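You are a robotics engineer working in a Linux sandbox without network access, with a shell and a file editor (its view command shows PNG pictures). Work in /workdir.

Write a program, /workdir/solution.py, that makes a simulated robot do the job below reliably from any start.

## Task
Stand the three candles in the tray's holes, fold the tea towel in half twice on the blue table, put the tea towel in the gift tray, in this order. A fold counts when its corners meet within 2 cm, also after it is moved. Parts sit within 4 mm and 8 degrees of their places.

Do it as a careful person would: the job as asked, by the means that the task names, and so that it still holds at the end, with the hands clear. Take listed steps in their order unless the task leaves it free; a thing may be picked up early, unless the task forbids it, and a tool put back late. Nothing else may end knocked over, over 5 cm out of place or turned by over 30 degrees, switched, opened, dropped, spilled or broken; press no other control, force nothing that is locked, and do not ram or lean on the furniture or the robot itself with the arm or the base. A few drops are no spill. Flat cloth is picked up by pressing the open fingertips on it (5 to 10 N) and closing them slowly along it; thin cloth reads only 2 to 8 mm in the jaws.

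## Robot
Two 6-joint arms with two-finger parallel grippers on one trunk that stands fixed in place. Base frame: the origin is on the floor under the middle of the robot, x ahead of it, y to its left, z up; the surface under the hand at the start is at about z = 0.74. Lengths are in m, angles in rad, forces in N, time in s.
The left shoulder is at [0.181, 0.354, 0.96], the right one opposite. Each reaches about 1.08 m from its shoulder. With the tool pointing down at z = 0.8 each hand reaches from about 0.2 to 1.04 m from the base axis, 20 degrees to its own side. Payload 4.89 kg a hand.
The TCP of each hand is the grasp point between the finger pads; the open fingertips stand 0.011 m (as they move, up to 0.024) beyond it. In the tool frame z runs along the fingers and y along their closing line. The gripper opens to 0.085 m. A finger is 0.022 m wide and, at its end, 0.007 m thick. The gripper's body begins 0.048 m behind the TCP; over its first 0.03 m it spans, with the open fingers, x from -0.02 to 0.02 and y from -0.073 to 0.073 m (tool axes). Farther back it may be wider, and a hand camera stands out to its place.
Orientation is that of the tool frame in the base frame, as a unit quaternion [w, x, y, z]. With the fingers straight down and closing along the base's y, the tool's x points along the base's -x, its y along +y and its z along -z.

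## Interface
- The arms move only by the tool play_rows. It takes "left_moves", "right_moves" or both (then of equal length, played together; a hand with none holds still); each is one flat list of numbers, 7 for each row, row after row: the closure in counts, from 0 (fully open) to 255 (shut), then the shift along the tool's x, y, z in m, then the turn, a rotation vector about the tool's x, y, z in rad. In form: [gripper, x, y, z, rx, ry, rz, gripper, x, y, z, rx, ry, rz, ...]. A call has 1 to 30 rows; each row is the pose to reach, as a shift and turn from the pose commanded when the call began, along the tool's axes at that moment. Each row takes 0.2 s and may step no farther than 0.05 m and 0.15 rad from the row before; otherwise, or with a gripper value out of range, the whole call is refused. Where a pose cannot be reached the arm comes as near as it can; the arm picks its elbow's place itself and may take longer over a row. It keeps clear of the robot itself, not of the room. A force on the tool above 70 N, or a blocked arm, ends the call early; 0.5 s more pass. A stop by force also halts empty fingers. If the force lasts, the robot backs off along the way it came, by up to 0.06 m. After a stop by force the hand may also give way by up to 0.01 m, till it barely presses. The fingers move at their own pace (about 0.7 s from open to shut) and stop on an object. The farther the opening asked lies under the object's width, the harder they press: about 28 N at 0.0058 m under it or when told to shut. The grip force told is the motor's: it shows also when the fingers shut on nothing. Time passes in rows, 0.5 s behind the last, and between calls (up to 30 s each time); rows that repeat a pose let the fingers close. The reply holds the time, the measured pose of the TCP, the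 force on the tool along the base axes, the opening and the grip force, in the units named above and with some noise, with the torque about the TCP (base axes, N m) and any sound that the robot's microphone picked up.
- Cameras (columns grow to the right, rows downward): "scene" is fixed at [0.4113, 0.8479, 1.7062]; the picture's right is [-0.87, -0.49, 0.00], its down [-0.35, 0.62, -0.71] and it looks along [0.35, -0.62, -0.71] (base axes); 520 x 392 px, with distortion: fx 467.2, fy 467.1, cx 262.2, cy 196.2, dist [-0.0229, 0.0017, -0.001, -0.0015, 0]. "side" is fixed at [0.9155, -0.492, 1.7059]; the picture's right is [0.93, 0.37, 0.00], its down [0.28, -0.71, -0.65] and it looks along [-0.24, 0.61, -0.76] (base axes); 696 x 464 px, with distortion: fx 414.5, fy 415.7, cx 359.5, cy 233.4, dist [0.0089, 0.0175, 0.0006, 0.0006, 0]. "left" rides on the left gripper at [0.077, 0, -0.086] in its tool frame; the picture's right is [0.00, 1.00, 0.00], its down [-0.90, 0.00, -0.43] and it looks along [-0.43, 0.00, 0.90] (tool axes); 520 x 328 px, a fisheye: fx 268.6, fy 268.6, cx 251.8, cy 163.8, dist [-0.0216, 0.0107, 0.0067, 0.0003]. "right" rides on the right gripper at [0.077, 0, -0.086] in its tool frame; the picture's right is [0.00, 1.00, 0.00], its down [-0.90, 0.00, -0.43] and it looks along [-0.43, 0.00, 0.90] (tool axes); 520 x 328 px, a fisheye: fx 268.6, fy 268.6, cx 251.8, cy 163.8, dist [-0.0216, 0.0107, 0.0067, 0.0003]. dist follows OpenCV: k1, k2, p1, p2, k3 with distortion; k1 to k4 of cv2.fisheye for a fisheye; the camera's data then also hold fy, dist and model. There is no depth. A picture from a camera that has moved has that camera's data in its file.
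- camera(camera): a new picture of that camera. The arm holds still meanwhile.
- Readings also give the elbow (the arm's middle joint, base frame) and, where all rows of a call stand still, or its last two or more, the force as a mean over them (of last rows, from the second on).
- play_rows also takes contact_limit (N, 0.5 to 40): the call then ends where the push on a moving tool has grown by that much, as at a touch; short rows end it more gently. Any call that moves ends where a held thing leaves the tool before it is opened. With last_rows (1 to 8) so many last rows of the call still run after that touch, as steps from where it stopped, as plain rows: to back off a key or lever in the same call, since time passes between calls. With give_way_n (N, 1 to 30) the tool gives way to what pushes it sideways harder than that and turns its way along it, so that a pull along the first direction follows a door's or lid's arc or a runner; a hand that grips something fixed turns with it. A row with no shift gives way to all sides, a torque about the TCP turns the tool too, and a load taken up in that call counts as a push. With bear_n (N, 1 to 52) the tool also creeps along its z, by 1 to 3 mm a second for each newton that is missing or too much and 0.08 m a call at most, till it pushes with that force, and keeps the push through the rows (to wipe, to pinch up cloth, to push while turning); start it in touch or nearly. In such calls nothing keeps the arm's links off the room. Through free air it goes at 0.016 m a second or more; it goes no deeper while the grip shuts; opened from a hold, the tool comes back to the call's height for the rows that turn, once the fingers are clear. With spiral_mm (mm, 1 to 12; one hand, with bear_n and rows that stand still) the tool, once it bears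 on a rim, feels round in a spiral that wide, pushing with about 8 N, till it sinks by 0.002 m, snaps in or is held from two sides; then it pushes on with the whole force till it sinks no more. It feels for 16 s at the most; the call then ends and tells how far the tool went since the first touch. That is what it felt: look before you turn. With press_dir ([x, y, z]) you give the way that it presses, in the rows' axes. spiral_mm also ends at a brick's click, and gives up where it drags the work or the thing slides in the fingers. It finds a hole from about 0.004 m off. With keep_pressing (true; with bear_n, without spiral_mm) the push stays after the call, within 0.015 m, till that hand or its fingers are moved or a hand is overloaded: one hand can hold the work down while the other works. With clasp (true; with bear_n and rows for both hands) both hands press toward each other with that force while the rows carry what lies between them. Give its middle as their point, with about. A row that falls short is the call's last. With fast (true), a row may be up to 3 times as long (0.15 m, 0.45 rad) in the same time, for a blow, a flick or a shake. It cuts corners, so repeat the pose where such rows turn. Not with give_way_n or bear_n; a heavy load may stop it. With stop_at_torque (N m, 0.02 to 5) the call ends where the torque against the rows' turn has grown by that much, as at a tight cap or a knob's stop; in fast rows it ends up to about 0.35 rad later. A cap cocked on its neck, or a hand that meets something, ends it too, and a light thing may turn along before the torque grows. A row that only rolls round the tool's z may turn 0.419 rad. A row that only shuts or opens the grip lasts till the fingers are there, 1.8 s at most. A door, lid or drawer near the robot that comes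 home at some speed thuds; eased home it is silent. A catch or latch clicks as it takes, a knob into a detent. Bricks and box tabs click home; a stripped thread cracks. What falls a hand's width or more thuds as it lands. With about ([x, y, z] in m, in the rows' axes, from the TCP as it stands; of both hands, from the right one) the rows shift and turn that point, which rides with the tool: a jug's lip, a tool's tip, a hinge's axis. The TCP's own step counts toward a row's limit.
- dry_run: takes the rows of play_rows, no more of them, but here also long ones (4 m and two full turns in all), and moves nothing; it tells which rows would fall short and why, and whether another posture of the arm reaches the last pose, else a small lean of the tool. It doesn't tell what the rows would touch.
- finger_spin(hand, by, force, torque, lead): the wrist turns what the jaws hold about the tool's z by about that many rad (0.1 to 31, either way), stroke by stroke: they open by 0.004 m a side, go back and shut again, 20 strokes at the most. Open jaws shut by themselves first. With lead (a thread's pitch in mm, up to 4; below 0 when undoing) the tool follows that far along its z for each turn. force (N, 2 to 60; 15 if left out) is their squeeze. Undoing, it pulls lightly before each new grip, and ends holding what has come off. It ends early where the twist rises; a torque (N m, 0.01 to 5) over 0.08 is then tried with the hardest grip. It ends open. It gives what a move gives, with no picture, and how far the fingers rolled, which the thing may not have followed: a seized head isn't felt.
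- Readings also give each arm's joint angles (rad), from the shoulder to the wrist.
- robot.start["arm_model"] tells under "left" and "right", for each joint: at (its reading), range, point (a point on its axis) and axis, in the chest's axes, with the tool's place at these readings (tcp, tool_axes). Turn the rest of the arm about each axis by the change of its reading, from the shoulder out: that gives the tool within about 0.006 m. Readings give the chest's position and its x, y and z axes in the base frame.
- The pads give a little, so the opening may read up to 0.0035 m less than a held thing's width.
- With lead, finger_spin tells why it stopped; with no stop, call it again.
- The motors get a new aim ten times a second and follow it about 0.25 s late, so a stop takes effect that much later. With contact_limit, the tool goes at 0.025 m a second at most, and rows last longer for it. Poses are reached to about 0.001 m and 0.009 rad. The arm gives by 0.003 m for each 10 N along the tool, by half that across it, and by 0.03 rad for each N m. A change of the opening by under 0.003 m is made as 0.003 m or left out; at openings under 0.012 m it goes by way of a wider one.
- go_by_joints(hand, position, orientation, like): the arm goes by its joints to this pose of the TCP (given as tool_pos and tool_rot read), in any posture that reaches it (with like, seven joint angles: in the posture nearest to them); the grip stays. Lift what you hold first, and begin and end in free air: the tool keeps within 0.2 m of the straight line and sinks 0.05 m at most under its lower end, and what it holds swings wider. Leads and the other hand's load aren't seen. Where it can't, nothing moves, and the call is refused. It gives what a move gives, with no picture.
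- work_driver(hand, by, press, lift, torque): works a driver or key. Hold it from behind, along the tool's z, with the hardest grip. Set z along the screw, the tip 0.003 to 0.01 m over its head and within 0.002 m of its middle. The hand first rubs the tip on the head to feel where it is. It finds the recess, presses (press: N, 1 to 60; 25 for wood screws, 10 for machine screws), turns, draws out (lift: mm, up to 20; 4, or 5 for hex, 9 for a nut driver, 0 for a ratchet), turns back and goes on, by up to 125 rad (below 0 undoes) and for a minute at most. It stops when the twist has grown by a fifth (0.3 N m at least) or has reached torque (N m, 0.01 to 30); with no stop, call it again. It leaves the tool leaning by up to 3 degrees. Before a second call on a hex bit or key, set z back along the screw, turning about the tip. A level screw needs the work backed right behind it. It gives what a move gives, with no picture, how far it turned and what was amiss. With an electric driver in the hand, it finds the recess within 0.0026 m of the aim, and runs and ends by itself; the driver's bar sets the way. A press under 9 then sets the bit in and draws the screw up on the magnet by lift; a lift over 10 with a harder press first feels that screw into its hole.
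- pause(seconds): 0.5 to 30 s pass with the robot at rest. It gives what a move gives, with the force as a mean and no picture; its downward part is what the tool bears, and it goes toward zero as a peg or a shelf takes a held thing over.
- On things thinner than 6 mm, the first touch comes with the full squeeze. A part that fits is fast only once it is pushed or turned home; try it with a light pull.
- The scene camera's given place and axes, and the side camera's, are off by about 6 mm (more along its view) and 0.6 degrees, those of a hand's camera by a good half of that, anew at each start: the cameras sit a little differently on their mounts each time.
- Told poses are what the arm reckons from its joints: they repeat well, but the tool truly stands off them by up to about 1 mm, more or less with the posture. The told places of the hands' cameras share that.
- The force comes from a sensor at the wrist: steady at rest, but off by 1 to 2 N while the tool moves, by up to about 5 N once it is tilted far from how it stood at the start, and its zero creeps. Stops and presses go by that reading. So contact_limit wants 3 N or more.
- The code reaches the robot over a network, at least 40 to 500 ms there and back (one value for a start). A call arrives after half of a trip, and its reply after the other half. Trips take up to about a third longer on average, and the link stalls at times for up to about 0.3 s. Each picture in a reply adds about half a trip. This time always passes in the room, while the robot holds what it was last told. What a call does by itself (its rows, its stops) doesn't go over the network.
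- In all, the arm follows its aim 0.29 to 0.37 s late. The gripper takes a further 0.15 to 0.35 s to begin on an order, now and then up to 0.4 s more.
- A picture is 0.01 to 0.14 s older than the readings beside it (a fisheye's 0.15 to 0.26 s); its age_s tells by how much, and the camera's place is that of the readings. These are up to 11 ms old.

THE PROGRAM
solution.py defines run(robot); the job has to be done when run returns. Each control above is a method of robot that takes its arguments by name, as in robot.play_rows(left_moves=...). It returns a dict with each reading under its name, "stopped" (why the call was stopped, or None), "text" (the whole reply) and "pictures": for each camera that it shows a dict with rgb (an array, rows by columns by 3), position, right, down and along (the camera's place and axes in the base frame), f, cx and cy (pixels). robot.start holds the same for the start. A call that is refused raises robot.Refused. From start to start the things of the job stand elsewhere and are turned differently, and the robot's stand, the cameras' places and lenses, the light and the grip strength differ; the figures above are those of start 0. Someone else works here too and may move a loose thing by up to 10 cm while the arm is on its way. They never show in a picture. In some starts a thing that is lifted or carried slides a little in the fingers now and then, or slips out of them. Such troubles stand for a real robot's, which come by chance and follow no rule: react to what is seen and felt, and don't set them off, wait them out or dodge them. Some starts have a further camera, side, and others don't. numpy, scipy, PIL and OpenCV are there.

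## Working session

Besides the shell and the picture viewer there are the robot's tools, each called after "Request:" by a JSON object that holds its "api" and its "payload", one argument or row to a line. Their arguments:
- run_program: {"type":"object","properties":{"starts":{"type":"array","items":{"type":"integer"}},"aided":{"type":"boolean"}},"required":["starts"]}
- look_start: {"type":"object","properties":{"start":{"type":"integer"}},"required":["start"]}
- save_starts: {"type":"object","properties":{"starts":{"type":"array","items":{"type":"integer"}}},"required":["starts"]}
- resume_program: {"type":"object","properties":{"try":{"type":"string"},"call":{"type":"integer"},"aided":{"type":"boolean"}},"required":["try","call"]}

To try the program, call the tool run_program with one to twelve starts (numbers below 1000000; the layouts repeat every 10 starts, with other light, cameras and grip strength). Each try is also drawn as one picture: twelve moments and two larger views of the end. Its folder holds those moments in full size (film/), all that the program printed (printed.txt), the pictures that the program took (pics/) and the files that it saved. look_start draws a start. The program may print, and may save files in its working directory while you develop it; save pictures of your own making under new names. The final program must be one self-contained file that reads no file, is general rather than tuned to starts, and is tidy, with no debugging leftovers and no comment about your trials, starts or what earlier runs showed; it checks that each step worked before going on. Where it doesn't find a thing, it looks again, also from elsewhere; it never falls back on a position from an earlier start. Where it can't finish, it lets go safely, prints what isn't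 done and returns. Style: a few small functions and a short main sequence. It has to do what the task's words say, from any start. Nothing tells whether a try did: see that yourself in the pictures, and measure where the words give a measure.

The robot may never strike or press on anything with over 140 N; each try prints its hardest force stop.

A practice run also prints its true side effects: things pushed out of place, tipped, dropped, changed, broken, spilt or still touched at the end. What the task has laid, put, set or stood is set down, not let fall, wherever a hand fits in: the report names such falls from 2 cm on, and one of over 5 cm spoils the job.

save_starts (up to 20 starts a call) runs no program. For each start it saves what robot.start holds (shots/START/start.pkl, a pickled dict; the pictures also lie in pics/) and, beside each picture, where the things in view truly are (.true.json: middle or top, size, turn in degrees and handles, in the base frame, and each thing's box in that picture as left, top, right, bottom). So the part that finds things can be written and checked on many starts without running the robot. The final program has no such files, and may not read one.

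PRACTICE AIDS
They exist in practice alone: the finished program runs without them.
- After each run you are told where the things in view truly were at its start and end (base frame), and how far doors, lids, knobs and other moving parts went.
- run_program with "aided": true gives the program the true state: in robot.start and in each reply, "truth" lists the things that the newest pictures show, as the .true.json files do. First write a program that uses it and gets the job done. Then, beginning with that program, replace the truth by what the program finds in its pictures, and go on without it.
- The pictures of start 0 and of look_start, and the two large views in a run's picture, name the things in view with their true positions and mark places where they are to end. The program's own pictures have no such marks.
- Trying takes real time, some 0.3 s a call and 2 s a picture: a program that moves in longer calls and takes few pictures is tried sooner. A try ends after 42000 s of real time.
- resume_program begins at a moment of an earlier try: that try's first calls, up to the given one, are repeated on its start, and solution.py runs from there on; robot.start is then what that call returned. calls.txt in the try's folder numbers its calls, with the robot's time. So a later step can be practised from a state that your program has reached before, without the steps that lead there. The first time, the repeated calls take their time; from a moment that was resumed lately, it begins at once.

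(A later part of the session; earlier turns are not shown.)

```bash
cd /workdir && cat src/core.py src/main.py devhead.py exp_r13.py mkscenes.py
```

```text
import time, pickle, sys, traceback
import contextlib
import itertools
import re

import cv2
import numpy as np
from scipy import ndimage, optimize, spatial
from scipy.spatial.transform import Rotation
np.set_printoptions(precision=4, suppress=True)

HANDS = ("left", "right")
OTHER = {"left": "right", "right": "left"}
SIDE = {"left": 1, "right": -1}
TABLE_Z = 0.74
JAW_SPAN = 0.085
CAMERA_MOUNT = np.array([0.077, 0.0, -0.086])
WRIST_OFFSET = 0.134  # from the plane in which the arm bends, towards the other arm


def unit(v):
    return np.asarray(v, float) / np.linalg.norm(v)


def wrap(angle, period=2 * np.pi):
    return (angle + period / 2) % period - period / 2


def heading(v):
    return np.arctan2(v[1], v[0])


def towards(angle):
    return np.array([np.cos(angle), np.sin(angle)])


def across(v):
    return np.array([-v[1], v[0]])


def pose_at(place, yaw, tilt=0.0, roll=0.0):
    """The fingers close at right angles to the direction yaw; they lean towards it by tilt and to its left by roll."""
    return np.array([*place, yaw, tilt, roll])


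def axes(pose):
    return Rotation.from_euler("ZXY", [pose[3], pose[5], np.pi - pose[4]]).as_matrix()


def arm_base(hand):
    return np.array([0.06, 0.42 * SIDE[hand], 0.96])


def bearing(hand, xy):
    return heading(np.asarray(xy)[:2] - arm_base(hand)[:2])


def distance_to(hand, xy):
    return np.linalg.norm(np.asarray(xy)[..., :2] - arm_base(hand)[:2], axis=-1)


def near_bearing(hand, xy, yaw, period=2 * np.pi):
    """The same direction (or line, with a period of pi) as yaw, with the wrist turned least."""
    return bearing(hand, xy) + wrap(yaw - bearing(hand, xy), period)


def swing(hand, xy):
    """The direction in which the arm stretches when its wrist is above xy."""
    x, y = np.moveaxis(xy[..., :2] - arm_base(hand)[:2], -1, 0)
    return np.arctan2(y, x) + SIDE[hand] * np.arcsin(np.minimum(WRIST_OFFSET / np.hypot(x, y), 1))


def spare_reach(hand, pose):
    """How far the arm is from being stretched out or doubled up; negative where it can't take the pose."""
    tool = axes(pose)
    wrist = pose[:3] - 0.242 * tool[:, 2]
    normal = np.append(across(towards(swing(hand, wrist))), 0)
    link = np.cross(tool[:, 2], normal)
    roll = np.arctan2(normal @ tool[:, 0], normal @ tool[:, 1])
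    if abs(roll) > 2.95 or np.linalg.norm(link) < 0.3:
        return -1.0
    forearm_end = wrist - 0.1 * unit(link) - arm_base(hand)
    stretch = np.sqrt(max(forearm_end @ forearm_end - WRIST_OFFSET ** 2, 0))
    return min(0.817 - stretch, stretch - 0.19, distance_to(hand, wrist) - 0.25)


def arm_gap(places):
    """How far the arms keep apart, seen from above, with the hands at these places; negative where they cross."""
    gaps = []
    for hand in HANDS:
        x, y = np.moveaxis(places[OTHER[hand]][..., :2] - places[hand][..., :2], -1, 0)
        cos, sin = towards(swing(hand, places[hand]))
        gaps.append(np.where(x * cos + y * sin > 0, np.hypot(x, y), SIDE[hand] * (x * sin - y * cos)))
    return np.minimum(*gaps)


def within_reach(hand, pose, spare=0.008):
    """This pose, drawn in towards the shoulder as far as the arm's reach needs."""
    inwards = np.r_[-towards(bearing(hand, pose)), 0, 0, 0, 0]
    nearer = (pose + shift * inwards for shift in np.arange(0, 0.3, 0.004))
    return next((near for near in nearer if spare_reach(hand, near) > spare), pose)


def rest_pose(hand, direction=0.0):
    """Out of the other arm's way: in this direction from the hand's own shoulder, or straight ahead of it."""
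    direction = SIDE[hand] * max(SIDE[hand] * direction, 0.1)
    return pose_at((*(arm_base(hand)[:2] + 0.5 * towards(direction)), TABLE_Z + 0.3), direction)


class Amiss(Exception):
    """A step didn't work out; what is to be done next has to be seen anew."""


def in_rows(paths, speed):
    """Cuts the hands' paths, which have equally many poses, into steps that a row can take."""
    steps = np.abs(np.diff(list(paths.values()), axis=1))
    turns = np.hypot(steps[..., 3] + steps[..., 4], steps[..., 5])
    cost = np.maximum(np.linalg.norm(steps[..., :3], axis=2) / (0.2 * speed), turns / 0.147)
    counts = np.maximum(np.ceil(cost.max(axis=0) - 1e-6), 1).astype(int)
    return {hand: np.vstack([path[0], *(np.linspace(a, b, n + 1)[1:] for a, b, n in zip(path, path[1:], counts))])
            for hand, path in paths.items()}


class Arms:
    """Moves the hands along straight lines and keeps the newest readings."""

    def __init__(self, robot):
        self.robot, self.readings = robot, robot.start
        self.aim = {hand: self.pose(hand) for hand in HANDS}
        self.jaws = {hand: (0.0 if self.readings[hand + "_grip_force"] > 8 else min(self.width(hand), JAW_SPAN)) for hand in HANDS}
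        self.commanded = {hand: self.frame(hand) for hand in HANDS}
        self.t0 = time.time()
        self.truth = robot.start.get("truth")
        self.calls = 0
        self.tag, self.true = "", np.zeros((4, 3))
        self.rest = {hand: rest_pose(hand) for hand in HANDS}
        self.mount = {}

    def frame(self, hand):
        w, x, y, z = self.readings[hand + "_tool_rot"]
        return np.array(self.readings[hand + "_tool_pos"]), Rotation.from_quat([x, y, z, w]).as_matrix()

    def pose(self, hand):
        place, tool = self.frame(hand)
        yaw, roll, pitch = Rotation.from_matrix(tool).as_euler("ZXY")
        return pose_at(place, near_bearing(hand, place, yaw), wrap(np.pi - pitch), roll)

    def width(self, hand):
        return self.readings[hand + "_grip_width"]

    def force(self, hand):
        return np.array(self.readings.get(hand + "_mean force", self.readings[hand + "_wrist_force"]))

    def play(self, rows, **options):
        """rows: for each hand a list of (pose, opening). Returns why the call stopped, if it did."""
        moves = {}
        for hand, steps in rows.items():
            place, tool = self.commanded[hand]
            moves[hand + "_moves"] = [
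                float(number) for pose, opening in steps
                for number in (round(255 * (1 - opening / JAW_SPAN)), *(tool.T @ (pose[:3] - place)),
                               *Rotation.from_matrix(tool.T @ axes(pose)).as_rotvec())]
        try:
            self.readings = self.robot.play_rows(**moves, **options)
        except self.robot.Refused as refusal:
            self.log(f"REFUSED {refusal}")  # dev
            raise Amiss from refusal
        self.calls += 1
        for hand, steps in rows.items():
            self.aim[hand], self.jaws[hand] = steps[-1]
            self.commanded[hand] = self.aim[hand][:3], axes(self.aim[hand])
            place, tool = self.frame(hand)
            off = np.linalg.norm(place - self.aim[hand][:3])
            if off > 0.0012 or np.abs(tool - self.commanded[hand][1]).max() > 0.008:
                self.aim[hand], self.commanded[hand] = self.pose(hand), (place, tool)
            if not options and (off > 0.012 or self.readings["stopped"]):  # dev
                self.log(f"SHORT {off:.3f} " + self.text()[:400], hand)  # dev
        return self.readings["stopped"]

    def move(self, paths, speed=0.24, jaws=None, cloth=False, **options):
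        """Takes each hand through its poses, all in step; jaws: openings to take on the way.
        With cloth, it goes on where the robot stops for a lost load: one layer reads like none."""
        legs = max(map(len, paths.values()))
        paths = in_rows({hand: [self.aim[hand], *path] + [path[-1]] * (legs - len(path)) for hand, path in paths.items()}, speed)
        paths = in_rows({hand: [path[0], *(within_reach(hand, pose, 0) for pose in path[1:])] for hand, path in paths.items()}, speed)
        opening = {**self.jaws, **(jaws or {})}
        rows = {hand: [(pose, opening[hand]) for pose in path[1:]] for hand, path in paths.items()}
        for first in range(0, max(map(len, rows.values())), 30):
            stopped = self.play({hand: steps[first:first + 30] for hand, steps in rows.items()}, **options)
            if stopped and cloth and "left the tool" in stopped:
                done = first + int(re.search(r"row (\d+)", self.readings["text"])[1])
                rest = {hand: [pose for pose, _ in steps[min(done, len(steps) - 1):]] for hand, steps in rows.items()}
                return self.move(rest, speed, jaws, cloth, **options)
            if stopped:
                return stopped
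        return None

    def are_at(self, poses, tolerance):
        return all(np.linalg.norm(self.pose(hand)[:3] - pose[:3]) < tolerance for hand, pose in poses.items())

    def grip(self, openings, rows=1, **options):
        """Brings the jaws to these openings in so many rows."""
        return self.play({hand: [(self.aim[hand], w) for w in np.linspace(self.jaws[hand], opening, rows + 1)[1:]]
                          for hand, opening in openings.items()}, **options)

    def look(self, hand):
        """A new view from this hand's camera; the first one also finds how the camera sits on its mount."""
        reply = self.robot.camera(camera=hand)
        picture, (place, tool) = reply["pictures"][hand], self.frame(hand)
        if hand not in self.mount and self.width(hand) > 0.08:
            error, clarity = mount_error(View(picture), place, tool, self.width(hand))
            if clarity > 0.5:
                self.mount[hand] = error
        view = View(picture, tool @ self.mount.get(hand, np.zeros(3)))
        view.hide_fingers(place, tool, self.width(hand))
        self.calls += 1  # dev
        self.truth = reply.get("truth") or self.truth  # dev
        ok, png = cv2.imencode(".png", picture["rgb"])  # dev
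        with open("views.pkl", "ab") as f:  # dev
            pickle.dump(dict(call=self.calls, hand=hand, pic={**picture, "rgb": png}, shift=view.position - picture["position"], truth=reply.get("truth"), poses={h: self.pose(h) for h in HANDS}, widths={h: self.width(h) for h in HANDS}, tag=self.tag), f)  # dev
        return view

    def text(self):
        return " | ".join(l for l in self.readings["text"].split("\n") if not l.startswith(("left", "right", "chest", "clock")))

    def thing(self, name):
        return [x for x in self.truth if x["name"] == name]

    def log(self, msg="", *hands):
        l = self.readings
        with open("log.txt", "a") as f:
            print(f"#{self.calls} [{time.time()-self.t0:.0f}s clk {l['clock']:.1f}] {msg}", *(f"{h[0]}:{np.round(self.pose(h),3)} w={l[h+'_grip_width']:.4f} F={np.round(self.force(h),1)}" for h in hands), file=f)


def view_pose(hand, target, distance, yaw=None, slant=0.2, offset=0.2):
    """The steepest reachable pose whose camera has the target in the clear part of its picture."""
    yaw = bearing(hand, target) if yaw is None else yaw
    for slant in np.arange(slant, 1.2, 0.05):
        pose = pose_at(target, yaw, slant - offset)
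        sight = np.array([*(np.sin(slant) * towards(yaw)), -np.cos(slant)])
        pose[:3] = target - distance * sight - axes(pose) @ CAMERA_MOUNT
        if spare_reach(hand, pose) > 0.02:
            return pose
    return None


NEAT = 0.017  # corners that show farther apart than this may be more than 2 cm apart
PATIENCE = 1500  # s: no new step is begun after this
ONE_ROUND = 450  # s: about what it takes to open the towel and fold it anew


def lay_out(arms, scene, anchor):
    """Lays out what the hands still hold after a step that went amiss. Returns where its held ends are."""
    holding = [hand for hand in (anchor, OTHER[anchor]) if arms.jaws[hand] == 0]
    arms.log(f"LAY OUT {holding}")  # dev
    if len(holding) == 2 and np.linalg.norm(hand_gap(arms)) > 0.3:
        return spread(arms, scene, 0.325, HANDS)
    hand = holding[0]
    arms.grip({OTHER[hand]: 0.04})
    go(arms, {hand: within_reach(hand, raised(arms.aim[hand], max(arms.aim[hand][2], CLEAR_Z)))}, 0)
    return trail(arms, scene, hand)


def pack_towel(arms, scene):
    """Spreads the towel, folds it twice and puts it in the tray; begins again where a check fails.
    Returns what is left undone, if anything."""
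    first, (second, anchor), history, misses = long_brink(scene), short_brink(scene), [[]], 0
    while misses < 8 and (arms.readings["clock"] < PATIENCE or 0 in arms.jaws.values()):
        try:
            if 0 in arms.jaws.values():
                history.append(lay_out(arms, scene, anchor))
                continue
            arms.tag = f"s{len(history) - 1}"  # dev
            cloth = see_towel(arms, scene, misses)
            report(arms, arms.tag)  # dev
            arms.log(f"share {cloth.share:.2f} corners {[round(float(k.likeness), 2) for k in cloth.corners]} straight {[round(np.degrees(wrap(e.yaw - first.yaw))) for e in cloth.straight_edges()]}")  # dev
            if history[-1] and (edge := handy_edge(scene, cloth, first)):
                arms.log(f"!FOLD anchor {anchor}")  # dev
                strip = fold_lengthwise(arms, scene, edge, first, OTHER[anchor])
                packet = fold_across(arms, scene, strip, second, anchor)
                apart = put_in_tray(arms, scene, packet, second, anchor)
                report(arms, f"corner APART {1000 * apart:.0f}", scene.tray)  # dev
                if arms.truth:  # dev
                    raise Amiss  # dev
                if apart < NEAT:
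                    return None
                if arms.readings["clock"] > PATIENCE - ONE_ROUND:
                    return f"the tea towel is in the tray, but its corners are about {1000 * apart:.0f} mm apart"
                raise Amiss
            history.append(open_out(arms, scene, cloth, history))
            misses = 0
        except Amiss:
            arms.log("AMISS " + " < ".join(f"{f.name}:{f.lineno}" for f in traceback.extract_tb(sys.exc_info()[2])[:0:-1]))  # dev
            history.append([])
            misses += 1
    return "the tea towel isn't folded twice and in the tray"


def do_job(arms):
    """Returns what is left undone, if anything."""
    scene = find_scene(arms)
    if scene is None:
        return "everything: the table and the tray weren't found"
    if not place_candles(arms, scene):
        return "the candles aren't all in their holes, so the tea towel wasn't begun"
    arms.log("CANDLES True")  # dev
    return pack_towel(arms, scene)


def run(robot):
    arms, undone = Arms(robot), "an arm couldn't move as it had to"
    global PATIENCE  # dev
    PATIENCE = 680 if arms.truth else PATIENCE  # dev
    with contextlib.suppress(Amiss):
        undone = do_job(arms)
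        go(arms, {})
    arms.log(f"END {undone}")  # dev
    print(f"Not done: {undone}." if undone else "Done.")


def report(arms, tag, frame=None):
    if not arms.truth:
        return arms.log(f"== {tag}")
    if not arms.thing("tea towel"):
        arms.truth = arms.robot.camera(camera="scene").get("truth") or arms.truth
        arms.calls += 1
    if not arms.thing("tea towel"):
        return arms.log(f"== {tag}: unseen")
    t = arms.thing("tea towel")[0]
    c = np.array(t["own_corners"])
    arms.true = c.copy()
    apart = np.linalg.norm(c[:, None] - c, axis=-1)
    if frame is not None:
        c[:, :2] = frame.uv(c); c[:, 2] -= CLOTH_Z
    arms.log(f"== {tag}: {np.round(c * 1000).astype(int).tolist()} open {t['lies_open']} top {t['top_z']} pairs {np.sort(np.round(1000 * apart[np.triu_indices(4, 1)]).astype(int)).tolist()}")


def side_look(arms, tag, frame=None):
    if arms.truth:
        arms.truth = arms.robot.camera(camera="scene").get("truth") or arms.truth
        arms.calls += 1
        report(arms, tag, frame)


def snap(arms, tag, frame=None, hand="right"):
    if arms.truth:
        arms.tag = tag
        arms.look(hand)
        report(arms, tag, frame)


def resumed(robot):
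    robot.start = {**robot.pause(seconds=0.5), "pictures": {}}
    arms = Arms(robot)
    p = SCENES["030_start127:76"]
    table = Frame(*p["table"][:2]); table.length, table.depth = p["table"][2:]
    scene = Scene(table, Frame(*p["tray"]))
    scene.fixtures = spatial.KDTree(np.array(p["back"] + [(9, 9)]))
    arms.rest = {hand: rest_pose(hand, bearing(hand, table.at(SIDE[hand] * table.length / 2, 0))) for hand in HANDS}
    pickle.dump(dict(table=vars(scene.table), tray=vars(scene.tray), back=np.array(p["back"])), open("scene.pkl", "wb"))
    return arms, scene


def trial(arms, edge, u, v, opening, rise, angle, climb):
    poses = {h: crease_grip(h, edge.at(SIDE[h] * u, v), edge.left * np.cos(angle) + SIDE[h] * edge.deep * np.sin(angle)) for h in HANDS}
    press_on(arms, poses, opening)
    arms.move({h: [raised(arms.aim[h], arms.aim[h][2] - 0.0015)] for h in HANDS})
    base = dict(arms.aim)
    f0 = [round(float(arms.force(h)[2]), 1) for h in HANDS]
    arms.play({h: [(raised(base[h], base[h][2] + share ** 2 * rise), (1 - share) * opening) for share in (1 / 3, 2 / 3, 1)] for h in HANDS})
    ws = lambda: [round(1000 * arms.width(h), 1) for h in HANDS]
    arms.grip(dict.fromkeys(HANDS, 0))
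    msg = f"TRIAL u {u} v {v} open {opening} rise {rise} angle {angle:.2f}: f0 {f0} f1 {[round(float(arms.force(h)[2]), 1) for h in HANDS]} w {ws()}"
    z = rise
    for k in range(climb):
        z += 0.008 if k == 0 else 0.006
        arms.play({h: [(arms.aim[h], 0.014), (raised(base[h], base[h][2] + z), 0.014), (raised(base[h], base[h][2] + z), 0)] for h in HANDS})
        msg += f" | z {z:.3f} w {ws()}"
    arms.move({h: [raised(base[h], base[h][2] + z + 0.04)] for h in HANDS}, cloth=True)
    arms.log(msg + f" lifted {ws()}")
    snap(arms, "trial", edge)
    arms.move({h: [raised(base[h], base[h][2] + 0.002)] for h in HANDS}, cloth=True)
    arms.play({h: [(raised(base[h], base[h][2] + 0.001 - 0.003 * share), share * (opening + 0.006)) for share in (0.5, 1)] for h in HANDS})
    arms.move({h: [raised(base[h], base[h][2] + 0.05)] for h in HANDS}, cloth=True)


def quick_go(arms, goals, opening=JAW_SPAN):
    arms.move({h: [p] for h, p in goals.items()}, jaws=dict.fromkeys(goals, opening))


def run(robot):
    global go
    arms, scene = resumed(robot)
    first, (second, anchor) = long_brink(scene), short_brink(scene)
    cloth = see_towel(arms, scene)
    edge = handy_edge(scene, cloth, first)
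    strip = fold_lengthwise(arms, scene, edge, first, OTHER[anchor])
    A, B, C, D = (0.215, 0.045), (0.125, 0.045), (0.2, 0.115), (0.115, 0.115)
    q = np.pi / 4
    slow_go = go
    for k, (place, opening, rise, angle, climb) in enumerate([
            (A, 0.04, 0, 0, 0), (B, 0.06, 0.01, 0, 0), (C, 0.04, 0, 2 * q, 0), (D, 0.03, 0, 0, 0),
            (A, 0.045, 0, q, 0), (B, 0.06, 0, 0, 3), (C, 0.045, 0, -q, 0), (D, 0.06, 0.01, 2 * q, 0),
            (A, 0.06, 0.01, q, 0), (B, 0.03, 0, 2 * q, 0), (D, 0.06, 0, 2 * q, 3), (A, 0.06, 0, q, 3)]):
        trial(arms, strip, *place, opening, rise, angle, climb)
        go = quick_go
    go = slow_go
    arms.tag = "s1"
    see_towel(arms, scene)
# usage: mkscenes.py run:call ...   -> scenes.py
import pickle,sys,re,numpy as np,os
out={}
for a in sys.argv[1:]:
    d,call=a.split(':')
    p=pickle.load(open(f'runs/{d}/scene.pkl','rb'))
    clk=[float(l.split()[1]) for l in open(f'runs/{d}/calls.txt') if l.split()[0]==call][0]
    e=pickle.load(open(f'runs/{d}/edge.pkl','rb')) if os.path.exists(f'runs/{d}/edge.pkl') else None
    L=lambda v:[round(float(x),5) for x in v]
    out[a]=dict(table=[L(p['table']['origin']),L(p['table']['deep']),float(p['table']['length']),float(p['table']['depth'])],tray=[L(p['tray']['origin']),L(p['tray']['deep'])],back=[L(np.round(b,3)) for b in p['back'][::3]],clock=clk+0.7,right=[0,0,0],edge=e and [L(e['origin']),L(e['deep'])])
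open('scenes.py','w').write('SCENES = '+repr(out)+'\n')
```

```bash
cd /workdir && cat src/view.py src/scene.py src/towel.py
```

```text
class View:
    """A picture with its camera's geometry."""

    def __init__(self, picture, shift=(0, 0, 0)):
        self.rgb = np.asarray(picture["rgb"], np.float32)
        self.lens = picture
        self.axes = np.array([picture["right"], picture["down"], picture["along"]], float)
        self.position = np.array(picture["position"], float) + shift
        self.clear = np.ones(self.rgb.shape[:2], np.float32)

    def hide_fingers(self, place, tool, width):
        """Marks the pixels that the hand's own fingers cover, and those outside the lens's circle."""
        pad, tip = width / 2, 0.026 - 1.8 * width ** 2
        finger = np.array([[x * half, y, z] for x in (-1, 1) for half, y, z in (
            (0.013, pad - 0.002, tip), (0.013, pad + 0.01, tip), (0.02, pad + 0.04, tip - 0.035),
            (0.02, pad - 0.002, -0.045), (0.02, pad + 0.06, -0.06))])
        for side in (1, -1):
            outline = cv2.convexHull(np.int32(self.pixels(place + finger * [1, side, 1] @ tool.T)))
            cv2.fillConvexPoly(self.clear, outline, 0)
        rows, columns = np.indices(self.clear.shape)
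        self.clear[(np.hypot(columns - self.lens["cx"], rows - self.lens["cy"]) > 1.05 * self.lens["f"])
                   | (rows > 0.9 * len(rows))] = 0

    def pixels(self, points):
        """Where points of the base frame appear: (column, row)."""
        lens = self.lens
        x, y, z = np.moveaxis((np.asarray(points, float) - self.position) @ self.axes.T, -1, 0)
        off_axis = np.hypot(x, y) + 1e-12
        angle = np.arctan2(off_axis, z)
        k = list(lens.get("dist", [0] * 5))
        if lens.get("model") == "fisheye":
            offset = angle * np.polyval([k[3], k[2], k[1], k[0], 1], angle ** 2)
        else:
            offset = np.tan(np.minimum(angle, 1.2))
            offset = offset * np.polyval([k[4], k[1], k[0], 1], offset ** 2)
        return np.stack([lens["cx"] - 0.5 + lens["f"] * offset * x / off_axis,
                         lens["cy"] - 0.5 + lens.get("fy", lens["f"]) * offset * y / off_axis], -1)

    def sample(self, image, points, outside=0):
        """The image's values at the places where these points appear."""
        spots = self.pixels(points).astype(np.float32)
        values = cv2.remap(image, spots.reshape(-1, spots.shape[-2], 2), None, cv2.INTER_LINEAR,
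                           borderValue=(outside,) * 4)
        return values.reshape(spots.shape[:-1] + image.shape[2:])

    def excess(self, more, less):
        """By what share one colour channel exceeds another, at each pixel."""
        a, b = self.rgb[..., "rgb".index(more)], self.rgb[..., "rgb".index(less)]
        return (a - b) / (a + b + 8)

    def blue(self):
        """From 0 to 1: how much each pixel looks like the table top."""
        return np.clip(np.minimum(self.excess("b", "r") / 0.14, self.excess("g", "r") / 0.08), 0, 1)

    def pink(self):
        """From 0 to 1: how much each pixel looks like the tray's insert or the towel's stripes."""
        return np.clip(np.minimum(self.excess("r", "g") / 0.3, self.excess("b", "g") / 0.08 + 0.3), 0, 1)

    def amber(self):
        """From 0 to 1: how much each pixel looks like the candles' glass."""
        return np.clip(np.minimum((self.excess("r", "g") - 0.15) / 0.06, (self.excess("g", "b") - 0.01) / 0.08), 0, 1)


def at_height(xy, z):
    xy = np.asarray(xy, float)
    return np.concatenate([xy, np.full(xy.shape[:-1] + (1,), z)], -1)


def best_shift(score, dimensions, span, steps=9):
    """The shift within +-span with the highest score (which takes many shifts at once), and that score."""
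    grid = np.stack(np.meshgrid(*[np.linspace(-1, 1, steps)] * dimensions), -1).reshape(-1, dimensions)
    shift = np.zeros(dimensions)
    while span > 0.0002:
        scores = score(shift + span * grid)
        shift, span = shift + span * grid[scores.argmax()], span * 2.5 / (steps - 1)
    return shift, scores.max()


def mount_error(view, place, tool, width):
    """How far the hand's camera sits from its told place (tool axes), from the outline of the open fingers."""
    def outline(grow):
        side, tip, pad = 0.011 + grow, 0.011 + grow, width / 2 - grow
        corners = np.array([[-side, pad, -0.012], [-side, pad, tip], [side, pad, tip],
                            [side, pad + 0.007 + 2 * grow, tip], [side, pad + 0.007 + 2 * grow, 0.002]])
        finger = np.vstack([np.linspace(a, b, 14)[2:-2] for a, b in zip(corners, corners[1:])])
        return place + np.vstack([finger, finger * [1, -1, 1]]) @ tool.T

    shade = np.log(cv2.GaussianBlur(view.rgb[..., 2], (0, 0), 0.8) + 40)

    def contrast(shifts):
        moved = (shifts @ tool.T)[:, None]
        step = view.sample(shade, outline(0.0006) - moved) - view.sample(shade, outline(-0.0006) - moved)
        return np.tanh(step / 0.4).mean(axis=1)

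    return best_shift(contrast, 3, 0.01, 21)


def circle(radius, count=48):
    return radius * towards(np.linspace(0, 2 * np.pi, count, endpoint=False)).T


def fit_disc(view, around, guess, radius, z, span=0.012):
    """The middle of a level disc that shows as a gap in the image `around`, and how clear its rim is."""
    def contrast(shifts):
        middles = (guess + shifts)[:, None]
        outer, inner = (view.sample(around, at_height(middles + circle(radius + d), z)) for d in (0.002, -0.002))
        return (outer - inner).mean(axis=1)

    shift, clarity = best_shift(contrast, 2, span, 13)
    return guess + shift, clarity


CANDLE_RADIUS, CANDLE_HEIGHT = 0.022, 0.071
TRAY_FLOOR, INSERT_TOP, TRAY_RIM = TABLE_Z + 0.005, TABLE_Z + 0.025, TABLE_Z + 0.04
HOLE_RADIUS, HOLE_PITCH = 0.023, 0.074


class Frame:
    """Plane coordinates: v runs along `deep`, and u to the left of it."""

    def __init__(self, origin, deep):
        self.origin, self.deep, self.left = np.array(origin, float), unit(deep), across(unit(deep))
        self.yaw = heading(deep)

    def at(self, u, v):
        return self.origin + np.multiply.outer(u, self.left) + np.multiply.outer(v, self.deep)

    def uv(self, xy):
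        return (np.asarray(xy)[..., :2] - self.origin) @ np.array([self.left, self.deep]).T

    def grid(self, u_range, v_range, step):
        return self.at(*np.meshgrid(np.arange(*u_range, step), np.arange(*v_range, step)))


def disc(radius):
    """A round kernel with this radius in pixels."""
    size = 2 * int(round(radius)) + 1
    return cv2.getStructuringElement(cv2.MORPH_ELLIPSE, (size, size))


def opened(mask, radius):
    return cv2.morphologyEx(mask.astype(np.uint8), cv2.MORPH_OPEN, disc(radius)) > 0


def closed(mask, radius):
    return cv2.morphologyEx(mask.astype(np.uint8), cv2.MORPH_CLOSE, disc(radius)) > 0


def largest(mask):
    labels, count = ndimage.label(mask)
    return labels == 1 + np.bincount(labels.ravel(), minlength=2)[1:].argmax()


def bounding_box(points):
    """Middle, direction of the long side, length and width of the smallest rectangle round these points."""
    corners = cv2.boxPoints(cv2.minAreaRect(np.float32(points))).astype(float)
    short, long = sorted((corners[1] - corners[0], corners[2] - corners[1]), key=np.linalg.norm)
    return corners.mean(axis=0), unit(long + 1e-9), np.linalg.norm(long), np.linalg.norm(short)


def table_points(views):
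    """The places in the table's plane that show the blue top."""
    grid = Frame((0, 0), (1, 0)).grid((-1.6, 1.6), (-0.6, 1.6), 0.005)
    blue = np.max([view.sample(view.blue(), at_height(grid, TABLE_Z)) for view in views], axis=0)
    return grid[largest(opened(blue > 0.5, 3))]


def find_table(views):
    """A frame at the middle of the table's near edge, or None."""
    points = table_points(views)
    if len(points) < 8000:
        return None
    middle, lengthwise, length, depth = bounding_box(points)
    deep = across(lengthwise) * np.sign(across(lengthwise) @ middle)
    table = Frame(middle - deep * depth / 2, deep)
    table.length, table.depth = length, depth
    return table


def table_grid(table, step, margin=0.0):
    return table.grid((-table.length / 2 + margin, table.length / 2 - margin), (margin, table.depth - margin), step)


def find_tray(view, table):
    """A frame at the middle hole of the insert, with the open part of the tray towards -v; or None."""
    grid = table_grid(table, 0.002)
    pink = opened(view.sample(view.pink(), at_height(grid, INSERT_TOP)) > 0.6, 2)
    insert = largest(closed(pink, 8)) & pink
    if insert.sum() < 1200:
        return None
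    middle, row, length, width = bounding_box(grid[insert])
    if not (0.2 < length < 0.26 and 0.055 < width < 0.13):
        return None
    sides = [Frame(middle, sign * across(row)) for sign in (1, -1)]
    wood = view.excess("g", "b")
    return max(sides, key=lambda tray: view.sample(wood, at_height(tray.grid((-0.08, 0.08), (-0.12, -0.07), 0.01),
                                                                   TRAY_FLOOR)).mean())


def in_tray(tray, xy, margin=0.0):
    u, v = np.moveaxis(tray.uv(xy), -1, 0)
    return (np.abs(u) < 0.118 + margin) & (v < 0.046 + margin) & (v > -0.334 - margin)


def on_tray_floor(tray, xy, margin=0.0):
    u, v = np.moveaxis(tray.uv(xy), -1, 0)
    return (np.abs(u) < 0.11 - margin) & (v < -0.046 - margin) & (v > margin - 0.328)


def tray_in_place(view, tray):
    """Whether the insert's front edge shows where it was, from end to end."""
    def pinkness(v, outside):
        return view.sample(view.pink(), at_height(tray.at(np.linspace(-0.102, 0.102, 30), v), INSERT_TOP), outside)

    view.dev = np.sort(pinkness(-0.031, 1))[1], np.sort(pinkness(-0.06, 0))[-2]  # dev
    return np.sum(pinkness(-0.031, 1) < 0.4) < 2 and np.sum(pinkness(-0.06, 0) > 0.6) < 2


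def lid_surround(view):
    """An image that is low on the candles' gold lids and high on the table."""
    return -np.clip(view.excess("r", "b"), -0.15, 0.15) / 0.3


def is_lid(view, middle, z):
    """Whether an even gold disc shows here."""
    lid = at_height(middle + np.vstack([circle(0.006), circle(0.012), circle(0.017)]), z)
    red, yellow = (view.sample(view.excess(*pair), lid) for pair in ("rg", "gb"))
    return np.mean((np.abs(red - 0.07) < 0.095) & (yellow > 0) & (yellow < 0.42)) > 0.85 and np.mean(yellow > 0.07) > 0.3


def find_candles(view, table, tray):
    """The candles that stand on the table, clearest first."""
    step, top = 0.002, TABLE_Z + CANDLE_HEIGHT
    grid = table.grid((-table.length / 2, table.length / 2), (-0.02, table.depth - 0.12), step)
    surround, blue = lid_surround(view), view.blue()
    radii = np.hypot(*np.mgrid[-14:15, -14:15]) * step
    inner, outer = (np.abs(radii - CANDLE_RADIUS - d) < 0.0015 for d in (-0.003, 0.003))
    rim = cv2.filter2D(view.sample(surround, at_height(grid, top)), -1, outer / outer.sum() - inner / inner.sum())
    peaks = (rim == ndimage.maximum_filter(rim, 31)) & (rim > 0.3) & ~in_tray(tray, grid, 0.01)
    candles = []
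    for spot in grid[peaks][np.argsort(-rim[peaks])]:
        middle, _ = fit_disc(view, surround, spot, CANDLE_RADIUS - 0.001, top, 0.004)
        beside = view.sample(blue, at_height(middle + circle(0.031), top)) > 0.5
        if is_lid(view, middle, top) and (beside & np.roll(beside, len(beside) // 2)).mean() > 0.06:
            candles.append(middle)
    return candles


def find_fallen(view, table, tray):
    """The likeliest candle that lies on its side: how like one it is, its middle and the way to its foot; or None."""
    grid = table_grid(table, 0.003, 0.012)
    amber, blue = view.amber() * view.clear, view.blue()
    glass = opened(view.sample(amber, at_height(grid, TABLE_Z + 1.6 * CANDLE_RADIUS)) > 0.5, 1)
    pale = np.clip(1 - np.abs(view.excess("r", "b")) / 0.2, 0, 1) * (1 - blue) * view.clear
    labels, count = ndimage.label(glass)
    fits = []
    for index in np.argsort(-np.bincount(labels.ravel())[1:])[:4] + 1:
        spot = grid[labels == index].mean(axis=0)
        z = (TRAY_FLOOR if in_tray(tray, spot) else TABLE_Z) + CANDLE_RADIUS

        def likeness(shifts):
            """shifts: x, y and a hundredth of the foot's direction."""
            foot = towards(100 * shifts[:, 2] + turn).T[:, None]
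            middle = (spot + shifts[:, :2])[:, None] + offset * foot

            def band(image, lengthwise, sideways, lift):
                a, b = (np.ravel(values)[:, None] for values in np.meshgrid(lengthwise, sideways))
                points = at_height(middle + a * foot + b * foot[..., ::-1] * [-1, 1], z + lift)
                return view.sample(image, points).mean(axis=1)

            top, whole = ([-0.012, -0.004, 0.004, 0.012], 0.018), np.linspace(-0.028, 0.028, 6)
            return (band(amber, [0.019, 0.025, 0.031], *top) + band(pale, [-0.008, 0, 0.008], *top)
                    + 0.5 * (band(amber, [-0.021], *top) - band(amber, [-0.032], *top))
                    + band(blue, whole, [-0.026, 0.026], 0) - band(blue, whole, [-0.018, 0.018], 0)
                    + 0.5 * (band(blue, [-0.04, 0.04], *top) - band(blue, [-0.032, 0.032], *top)))

        offset = -0.025
        for turn in np.arange(0, 2 * np.pi, 0.6):
            shift, score = best_shift(likeness, 3, 0.008, 7)
            foot = towards(100 * shift[2] + turn)
            fits.append((score, spot + shift[:2] + offset * foot, foot))
    return max(fits, key=lambda fit: fit[0], default=None)


def held_lid_height(view, pose):
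    """How high the lid of the candle between the fingers is, from where its far rim shows."""
    heights = pose[2] + np.arange(-0.02, 0.03, 0.001)
    rim = pose[:2] + CANDLE_RADIUS * towards(pose[3])
    gold = view.sample(view.excess("g", "b"), np.column_stack([np.tile(rim, (len(heights), 1)), heights]))
    return heights[np.cumsum(np.sign(gold - 0.09)).argmax()]


FINGER = 0.0245  # the shut fingertips beyond the grasp point
CLOTH_Z = TABLE_Z + 0.001
DIAGONAL = np.hypot(TOWEL_LENGTH, TOWEL_WIDTH)
RUN_UP = 0.1  # how much farther than its length the cloth is drawn while it is laid
CORNER_INSET, PINCH_OPENING = 0.04, 0.06

# How deep the fingertips press, to what opening they close along the cloth, and how far they rise before they shut.
# The lighter ways take only the top layer, or nothing.
PINCHES = [(0, 0.035, 0.009), (0.001, 0.02, 0.009), (0.0015, 0, 0)]


def tip_pose(xy, height, yaw, tilt=0.0, roll=0.0):
    """The pose that has the lowest edge of the shut fingertips this high above the cloth on the table."""
    pose = pose_at((*xy, CLOTH_Z + height + 0.011 * abs(np.sin(tilt)) + 0.008 * abs(np.sin(roll))), yaw, tilt, roll)
    pose[:3] -= FINGER * axes(pose)[:, 2]
    return pose


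def fingertips(pose):
    return (pose[:3] + FINGER * axes(pose)[:, 2])[:2]


def finger_retreat(opening):
    """How much shorter the fingers are at this opening than when shut."""
    return 1.6 * opening ** 2


def reach_tip(hand, xy, height, yaw, tilt=None, roll=None, least=0.0):
    """The pose with the fingertips at this point. What isn't given of tilt and roll is as small as the reach allows."""
    free = np.array([tilt is None, roll is None])
< truncated 20 characters >ree * towards(bearing(hand, xy) - yaw + 1e-9)) * np.sign(distance_to(hand, xy) - 0.5)
    poses = (tip_pose(xy, height, yaw, *np.where(free, lean * helpful, (tilt or 0, roll or 0)))
             for lean in least + np.arange(0, 0.6 + min(7 * height, 0.7), 0.05))
    return within_reach(hand, max(poses, key=lambda pose: min(spare_reach(hand, pose), 0.01)))


def reach_margin(hand, xy, height=0.0):
    """Roughly how much farther out or in the fingertips could go at this height above the table."""
    distance = distance_to(hand, xy)
    return np.minimum(np.interp(height, [0, 0.1, 0.35, 0.62], [1.04, 1.09, 1.09, 1.0]) - distance, distance - 0.3)


def free_margin(scene, xy):
    """How far these points are from the tray's side of the table and from the things at the back."""
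    beside = scene.tray.uv(xy)[..., 0] * np.sign(scene.tray.uv(scene.table.origin)[0]) - 0.158
    return np.minimum(beside, scene.fixtures.query(xy, distance_upper_bound=0.08)[0] - 0.03)


def edge_margin(scene, xy):
    u, v = np.moveaxis(scene.table.uv(xy), -1, 0)
    return np.minimum(scene.table.length / 2 - np.abs(u), np.minimum(v, scene.table.depth - v)) - 0.012


class Lane(Frame):
    """Where hanging cloth is laid down: it will cover v from -length to 0. holds: the u of each hand."""

    def __init__(self, origin, deep, length, holds, over_edge, score=0.0):
        super().__init__(origin, deep)
        self.length, self.holds, self.over_edge, self.score = length, holds, over_edge, score

    def way(self, rest, sweep):
        """Place (v) and height of the fingertips. The lower edge is swept back by the table's edge or by its top."""
        start, length = -self.length - RUN_UP, self.length
        touch = (start, sweep) if self.over_edge else (0.03 - length, length - 0.035)
        return [(start, length + 0.025), touch, (-0.06, 0.03), (0, rest)]


def find_lane(scene, length, width, holds, then=(), yaw=None, ahead=None, over_edge=0.3):
    """The best lane for cloth of this size. then: (hand, u, v) that is to be well within reach afterwards;
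    yaw: the line along which it needs no turning of the cloth; ahead: the direction that it is to have, roughly;
    over_edge: the merit of drawing the cloth up over the table's near edge."""
    middles, turns = table_grid(scene.table, 0.02).reshape(-1, 2), scene.table.yaw + np.radians(np.arange(0, 360, 7.5))
    middles = middles[free_margin(scene, middles) > 0]
    origin, deep = np.repeat(middles, len(turns), axis=0), np.tile(towards(turns).T, (len(middles), 1))
    left, sides, start = deep[:, ::-1] * [-1, 1], np.linspace(-width / 2, width / 2, 4), -length - RUN_UP
    laid = np.array([origin + u * left + v * deep for u in sides for v in np.linspace(-length, 0.02, 5)])
    hung = np.array([origin + u * left + start * deep for u in sides])
    room = np.min([*free_margin(scene, laid), *edge_margin(scene, laid), *(free_margin(scene, hung) + 0.03)], axis=0)
    beyond = scene.table.uv(hung)[..., 1].max(axis=0) < -0.045
    merit = 2 * np.minimum(room, 0.03) + np.where(beyond, over_edge, -0.3 * (edge_margin(scene, hung).min(axis=0) < 0))
    merit -= 0 if yaw is None else 0.03 * np.abs(left @ towards(yaw))
    merit -= 0 if ahead is None else np.maximum(0.6 - deep @ ahead, 0)
    scores = []
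    for sign in (1, -1):
        ends = [{hand: origin + sign * u * left + v * deep for hand, u in holds.items()} for v in (start, 0)]
        reach = np.min([reach_margin(hand, places[hand], height) for places, height in zip(ends, (length, 0)) for hand in holds]
                       + [reach_margin(hand, origin + sign * u * left + v * deep) - 0.08 for hand, u, v in then], axis=0)
        apart = np.min([arm_gap(places) for places in ends], axis=0) - 0.2 if len(holds) == 2 else 1
        scores.append(merit + np.minimum(reach, 0.1) + 0.5 * np.minimum(apart, 0.1)
                      + 20 * np.minimum(np.minimum(room, reach), np.minimum(apart, 0)))
        scene.dev = getattr(scene, "dev", [])[-1:] + [(room, reach, apart + 0 * room)]  # dev
    mirrored, best = np.unravel_index(np.argmax(scores), np.shape(scores))
    lane = Lane(origin[best], deep[best], length, {hand: -u if mirrored else u for hand, u in holds.items()}, beyond[best], np.max(scores))
    lane.info = f"{np.round(scene.table.uv(origin[best]), 2)} {np.degrees(wrap(heading(deep[best]) - scene.table.yaw)):.0f} room {room[best]:.3f} reach {scene.dev[mirrored][1][best]:.3f} apart {scene.dev[mirrored][2][best]:.2f} edge {lane.over_edge}"  # dev
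    return lane


def hover(arms, poses, opening):
    go(arms, {hand: raised(pose, pose[2] + 0.025) for hand, pose in poses.items()}, opening)


def touch_down(arms, poses):
    """Sets the fingertips down on the cloth under these poses."""
    for hand, pose in poses.items():
        arms.move({hand: [raised(pose, pose[2] - 0.016)]}, contact_limit=4)


def pinch(arms, poses):
    """Presses the open fingertips on the cloth under these poses and shuts them along it; harder while they come up empty."""
    hover(arms, poses, PINCH_OPENING)
    for number, (depth, narrow, rise) in enumerate(PINCHES):
        if number:
            arms.grip(dict.fromkeys(poses, PINCH_OPENING))
        touch_down(arms, poses)
        low = {hand: raised(arms.aim[hand], arms.aim[hand][2] - depth) for hand in poses}
        arms.play({hand: [(pose, opening) for opening in np.linspace(PINCH_OPENING, narrow, 3)]
                   + [(raised(pose, pose[2] + rise), opening) for opening in (narrow, 0)] for hand, pose in low.items()})
        arms.log(f"pinch try {number}", *poses)  # dev
        poses = {hand: pose for hand, pose in poses.items() if arms.width(hand) < 0.0018}
        if not poses:
            break


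def lift(arms, places, height, yaws):
    """Raises the held cloth till it hangs, and takes each hand over its place."""
    ways = {}
    for hand, there in places.items():
        start = arms.aim[hand]
        here = fingertips(start)
        ways[hand] = [within_reach(hand, raised(start, start[2] + 0.03))] + [
            reach_tip(hand, here + share * (there - here), rise * height, start[3] + share * (yaws[hand] - start[3]))
            for share, rise in ((0.1, 0.5), (0.4, 1), (0.7, 1), (1, 1))]
    arms.move(ways, cloth=True)
    arms.log("lifted", *places)  # dev


def hand_gap(arms):
    return fingertips(arms.pose("left")) - fingertips(arms.pose("right"))


def stretch(arms, most):
    """Moves the hands apart till the cloth between them is taut. Returns their distance then, or None."""
    shift = np.r_[unit(hand_gap(arms)) * (most - np.linalg.norm(hand_gap(arms))) / 2, 0, 0, 0, 0]
    ends = {hand: [within_reach(hand, arms.aim[hand] + SIDE[hand] * shift)] for hand in HANDS}
    taut = arms.move(ends, cloth=True, contact_limit=3)
    arms.log(f"taut {np.linalg.norm(hand_gap(arms)):.3f} {bool(taut)}", *HANDS)  # dev
    return np.linalg.norm(hand_gap(arms)) if taut else None


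def lay(arms, lane, way, yaws, upper=None, lead=0.0):
    """Lays the hanging cloth down, drawing it along so that its lower edge trails. The upper hand keeps higher by the share lead."""
    arms.move({hand: [reach_tip(hand, lane.at(u, v), height * (1 + lead * (hand == upper)), yaws[hand]) for v, height in way]
               for hand, u in lane.holds.items()}, 0.2, cloth=True)
    arms.log("laid", *lane.holds)  # dev


def release(arms, strokes, opening=0.04):
    """Opens the fingers and draws each hand off by its stroke, which lays the pinched fold flat."""
    arms.grip(dict.fromkeys(strokes, opening))
    arms.move({hand: [within_reach(hand, arms.aim[hand] + np.r_[stroke, rise, 0, 0, 0]) for rise in (0.002, 0.06)]
               for hand, stroke in strokes.items()}, speed=0.12)


def see_towel(arms, scene, attempt=0):
    """The cloth as both hands see it from above the free part of the table."""
    middle = scene.table.at(0.15, 0.2)
    return Cloth(scene, survey(arms, middle, (scene.table.yaw + heading(middle)) / 2, attempt, 0.56))


def grip_point(corner):
    return corner.place + CORNER_INSET * corner.inward


def pinchable(scene, hand, corner):
    xy = grip_point(corner)
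    return (reach_margin(hand, xy) > -0.03 and edge_margin(scene, xy) > 0.015 and scene.fixtures.query(xy)[0] > 0.01
            and (on_tray_floor(scene.tray, xy, 0.06) or not in_tray(scene.tray, xy, 0.04)))


def corner_grip(hand, corner):
    """The pose that pinches this corner along its middle line, the cloth on the side of the other hand."""
    xy = grip_point(corner)
    turn = np.clip(wrap(heading(corner.inward) + SIDE[hand] * np.pi / 2 - bearing(hand, xy)), -2.6, 2.6)
    for share in (1, 0.75, 0.5, 0.25, 0):
        askew = wrap(turn, np.pi) * (1 - share)
        pose = reach_tip(hand, xy, 0, bearing(hand, xy) + np.clip(turn - askew, -2.6, 2.6), roll=0)
        if np.linalg.norm(fingertips(pose) - xy) < 0.001:
            return pose
    return reach_tip(hand, xy, 0, bearing(hand, xy), roll=0)


def crease_grip(hand, xy, crease):
    """The pose that pinches up a fold along this direction."""
    return reach_tip(hand, xy, 0, near_bearing(hand, xy, heading(crease), np.pi), roll=0)


def turned(yaw, crease):
    """The yaw nearest to this one that has the held fold along the direction crease."""
    return yaw + wrap(heading(crease) - yaw, np.pi)


def hem_grips(corners):
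    """By hand, poses that pinch the flat corners across their long edge: that takes no pleat along with them."""
    places = {hand: corner.place + 0.016 * corner.long + 0.042 * corner.short for hand, corner in corners.items() if corner.flat}
    poses = {hand: crease_grip(hand, xy, corners[hand].long) for hand, xy in places.items()}
    return {hand: pose for hand, pose in poses.items() if np.linalg.norm(fingertips(pose) - places[hand]) < 0.003}


def share_out(scene, pairs):
    """The first of these pairs of handles that the two hands can pinch together, by hands; or None."""
    for pair in pairs:
        for grips in (dict(zip(HANDS, pair)), dict(zip(HANDS, pair[::-1]))):
            if (all(pinchable(scene, hand, corner) for hand, corner in grips.items())
                    and arm_gap({hand: grip_point(corner) for hand, corner in grips.items()}) > 0.2):
                return grips
    return None


def single_grip(scene, cloth, shunned):
    """The likeliest corner that a hand can pinch, or else the place on the cloth that is nearest to one; by hand.
    shunned: tells the handles that come last."""
    def merit(handle):
        return handle.likeness - shunned(handle)

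    def inner(place):
        likeness = max((merit(handle) - 6 * np.linalg.norm(handle.place - place) for handle in handles), default=0) - 0.3
        return blunt_corner(place, unit(cloth.points.mean(axis=0) - place + 1e-9), likeness)

    handles = cloth.handles()
    choices = [(hand, handle) for handle in handles + list(map(inner, cloth.points[::40])) for hand in HANDS if pinchable(scene, hand, handle)]
    handy = max(HANDS, key=lambda hand: trail_lane(scene, hand).score)
    return dict(sorted(choices, key=lambda choice: merit(choice[1]) + 0.5 * (choice[0] == handy))[-1:])


def trail_lane(scene, hand):
    return find_lane(scene, DIAGONAL - 0.04, 0.16, {hand: 0}, [(OTHER[hand], 0, -0.55)],
                     ahead=np.array([0, SIDE[hand]]), over_edge=-0.3)


def trail(arms, scene, hand):
    """Lays the cloth that hangs from one hand out in a line. Returns where its held end is."""
    lane = trail_lane(scene, hand)
    arms.log(f"trail {hand} {lane.info}")  # dev
    yaws = {hand: near_bearing(hand, lane.origin, lane.yaw - SIDE[hand] * np.pi / 2)}
    lift(arms, {hand: lane.at(0, -lane.length - RUN_UP)}, lane.length + 0.025, yaws)
    lay(arms, lane, lane.way(0.002, lane.length / 2), yaws)
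    release(arms, {hand: 0.035 * lane.deep})
    return [lane.origin]


def spread_lane(scene, length, gap):
    """The lane for cloth that hangs this far down from two points this far apart."""
    holds = {hand: SIDE[hand] * (gap - 0.008) / 2 for hand in HANDS}
    return find_lane(scene, length, max(gap + 0.03, 0.5, 0.9 - gap), holds,
                     [(hand, SIDE[hand] * min(gap, 0.45) / 2, -length) for hand in HANDS])


def spread(arms, scene, length, hems, upper=None):
    """Stretches the cloth between the hands and lays it down. Returns where its held ends are.
    hems: the hands that hold a fold along the edge; the others hold one across it.
    upper: the hand that is kept higher, so that what is tucked in at the other one drops open."""
    def yaws():
        ahead = heading(-across(lane.left * np.sign(lane.holds["left"])))
        return {hand: turned(arms.aim[hand][3], lane.left) if hand in hems else ahead for hand in HANDS}

    lane, slack, drop = spread_lane(scene, length, 0.44), np.linalg.norm(hand_gap(arms)) - 0.015, 0
    lift(arms, {hand: lane.at(np.sign(u) * slack / 2, -0.22) for hand, u in lane.holds.items()}, 0.38, yaws())
    if gap := stretch(arms, DIAGONAL - 0.03):
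        drop = np.clip(0.9 * (0.48 - gap), 0, min(0.1, gap / 4)) if upper else 0
        lane = spread_lane(scene, length, np.sqrt(gap ** 2 - (1.2 * drop) ** 2))
    arms.log(f"spread {lane.info} drop {drop:.3f}")  # dev
    lay(arms, lane, [(0.05 - length, length + 0.07), *lane.way(0.002, length / 2)], yaws(), upper, drop / length)
    release(arms, {hand: 0.035 * unit(lane.deep + np.sign(u) * lane.left) for hand, u in lane.holds.items()})
    return [lane.at(u, 0) for u in lane.holds.values()]


def open_out(arms, scene, cloth, history):
    """One step towards a flat towel: by a long edge, else by the ends of a trail, else by one corner.
    history: for each step before, where the points were laid that it held; returns those of this step."""
    def held_last(corner):
        return any(np.linalg.norm(corner.place - place) < 0.1 for place in history[-1])

    if cloth.share < 0.05:
        raise Amiss
    stalled = all(len(held) == 2 for held in history[-8 if cloth.share > 0.7 else -5:])
    edges = [pair for pair in cloth.long_edges() if cloth.share > 0.45 and not stalled and not all(map(held_last, pair))]
    by_edge = share_out(scene, edges)
    by_ends = len(history[-1]) == 1 and share_out(scene, far_pairs(cloth.handles()))
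    grips = by_edge or by_ends or single_grip(scene, cloth, held_last)
    if not grips:
        raise Amiss
    hems = hem_grips(by_edge or {})
    arms.log(f"chosen {'E' if by_edge else ''}" + " ".join(f"{h[0].upper() if h in hems else h[0]}{np.linalg.norm(arms.true[:, :2] - k.place, axis=1).argmin()}:{k.likeness:.2f}/{1000 * np.linalg.norm(arms.true[:, :2] - k.place, axis=1).min():.0f}" for h, k in grips.items()))  # dev
    pinch(arms, {hand: hems[hand] if hand in hems else corner_grip(hand, corner) for hand, corner in grips.items()})
    if by_edge:
        return spread(arms, scene, 0.325, hems, max(grips, key=lambda hand: grips[hand].likeness))
    return spread(arms, scene, 0.3, hems) if by_ends else trail(arms, scene, *grips)
```

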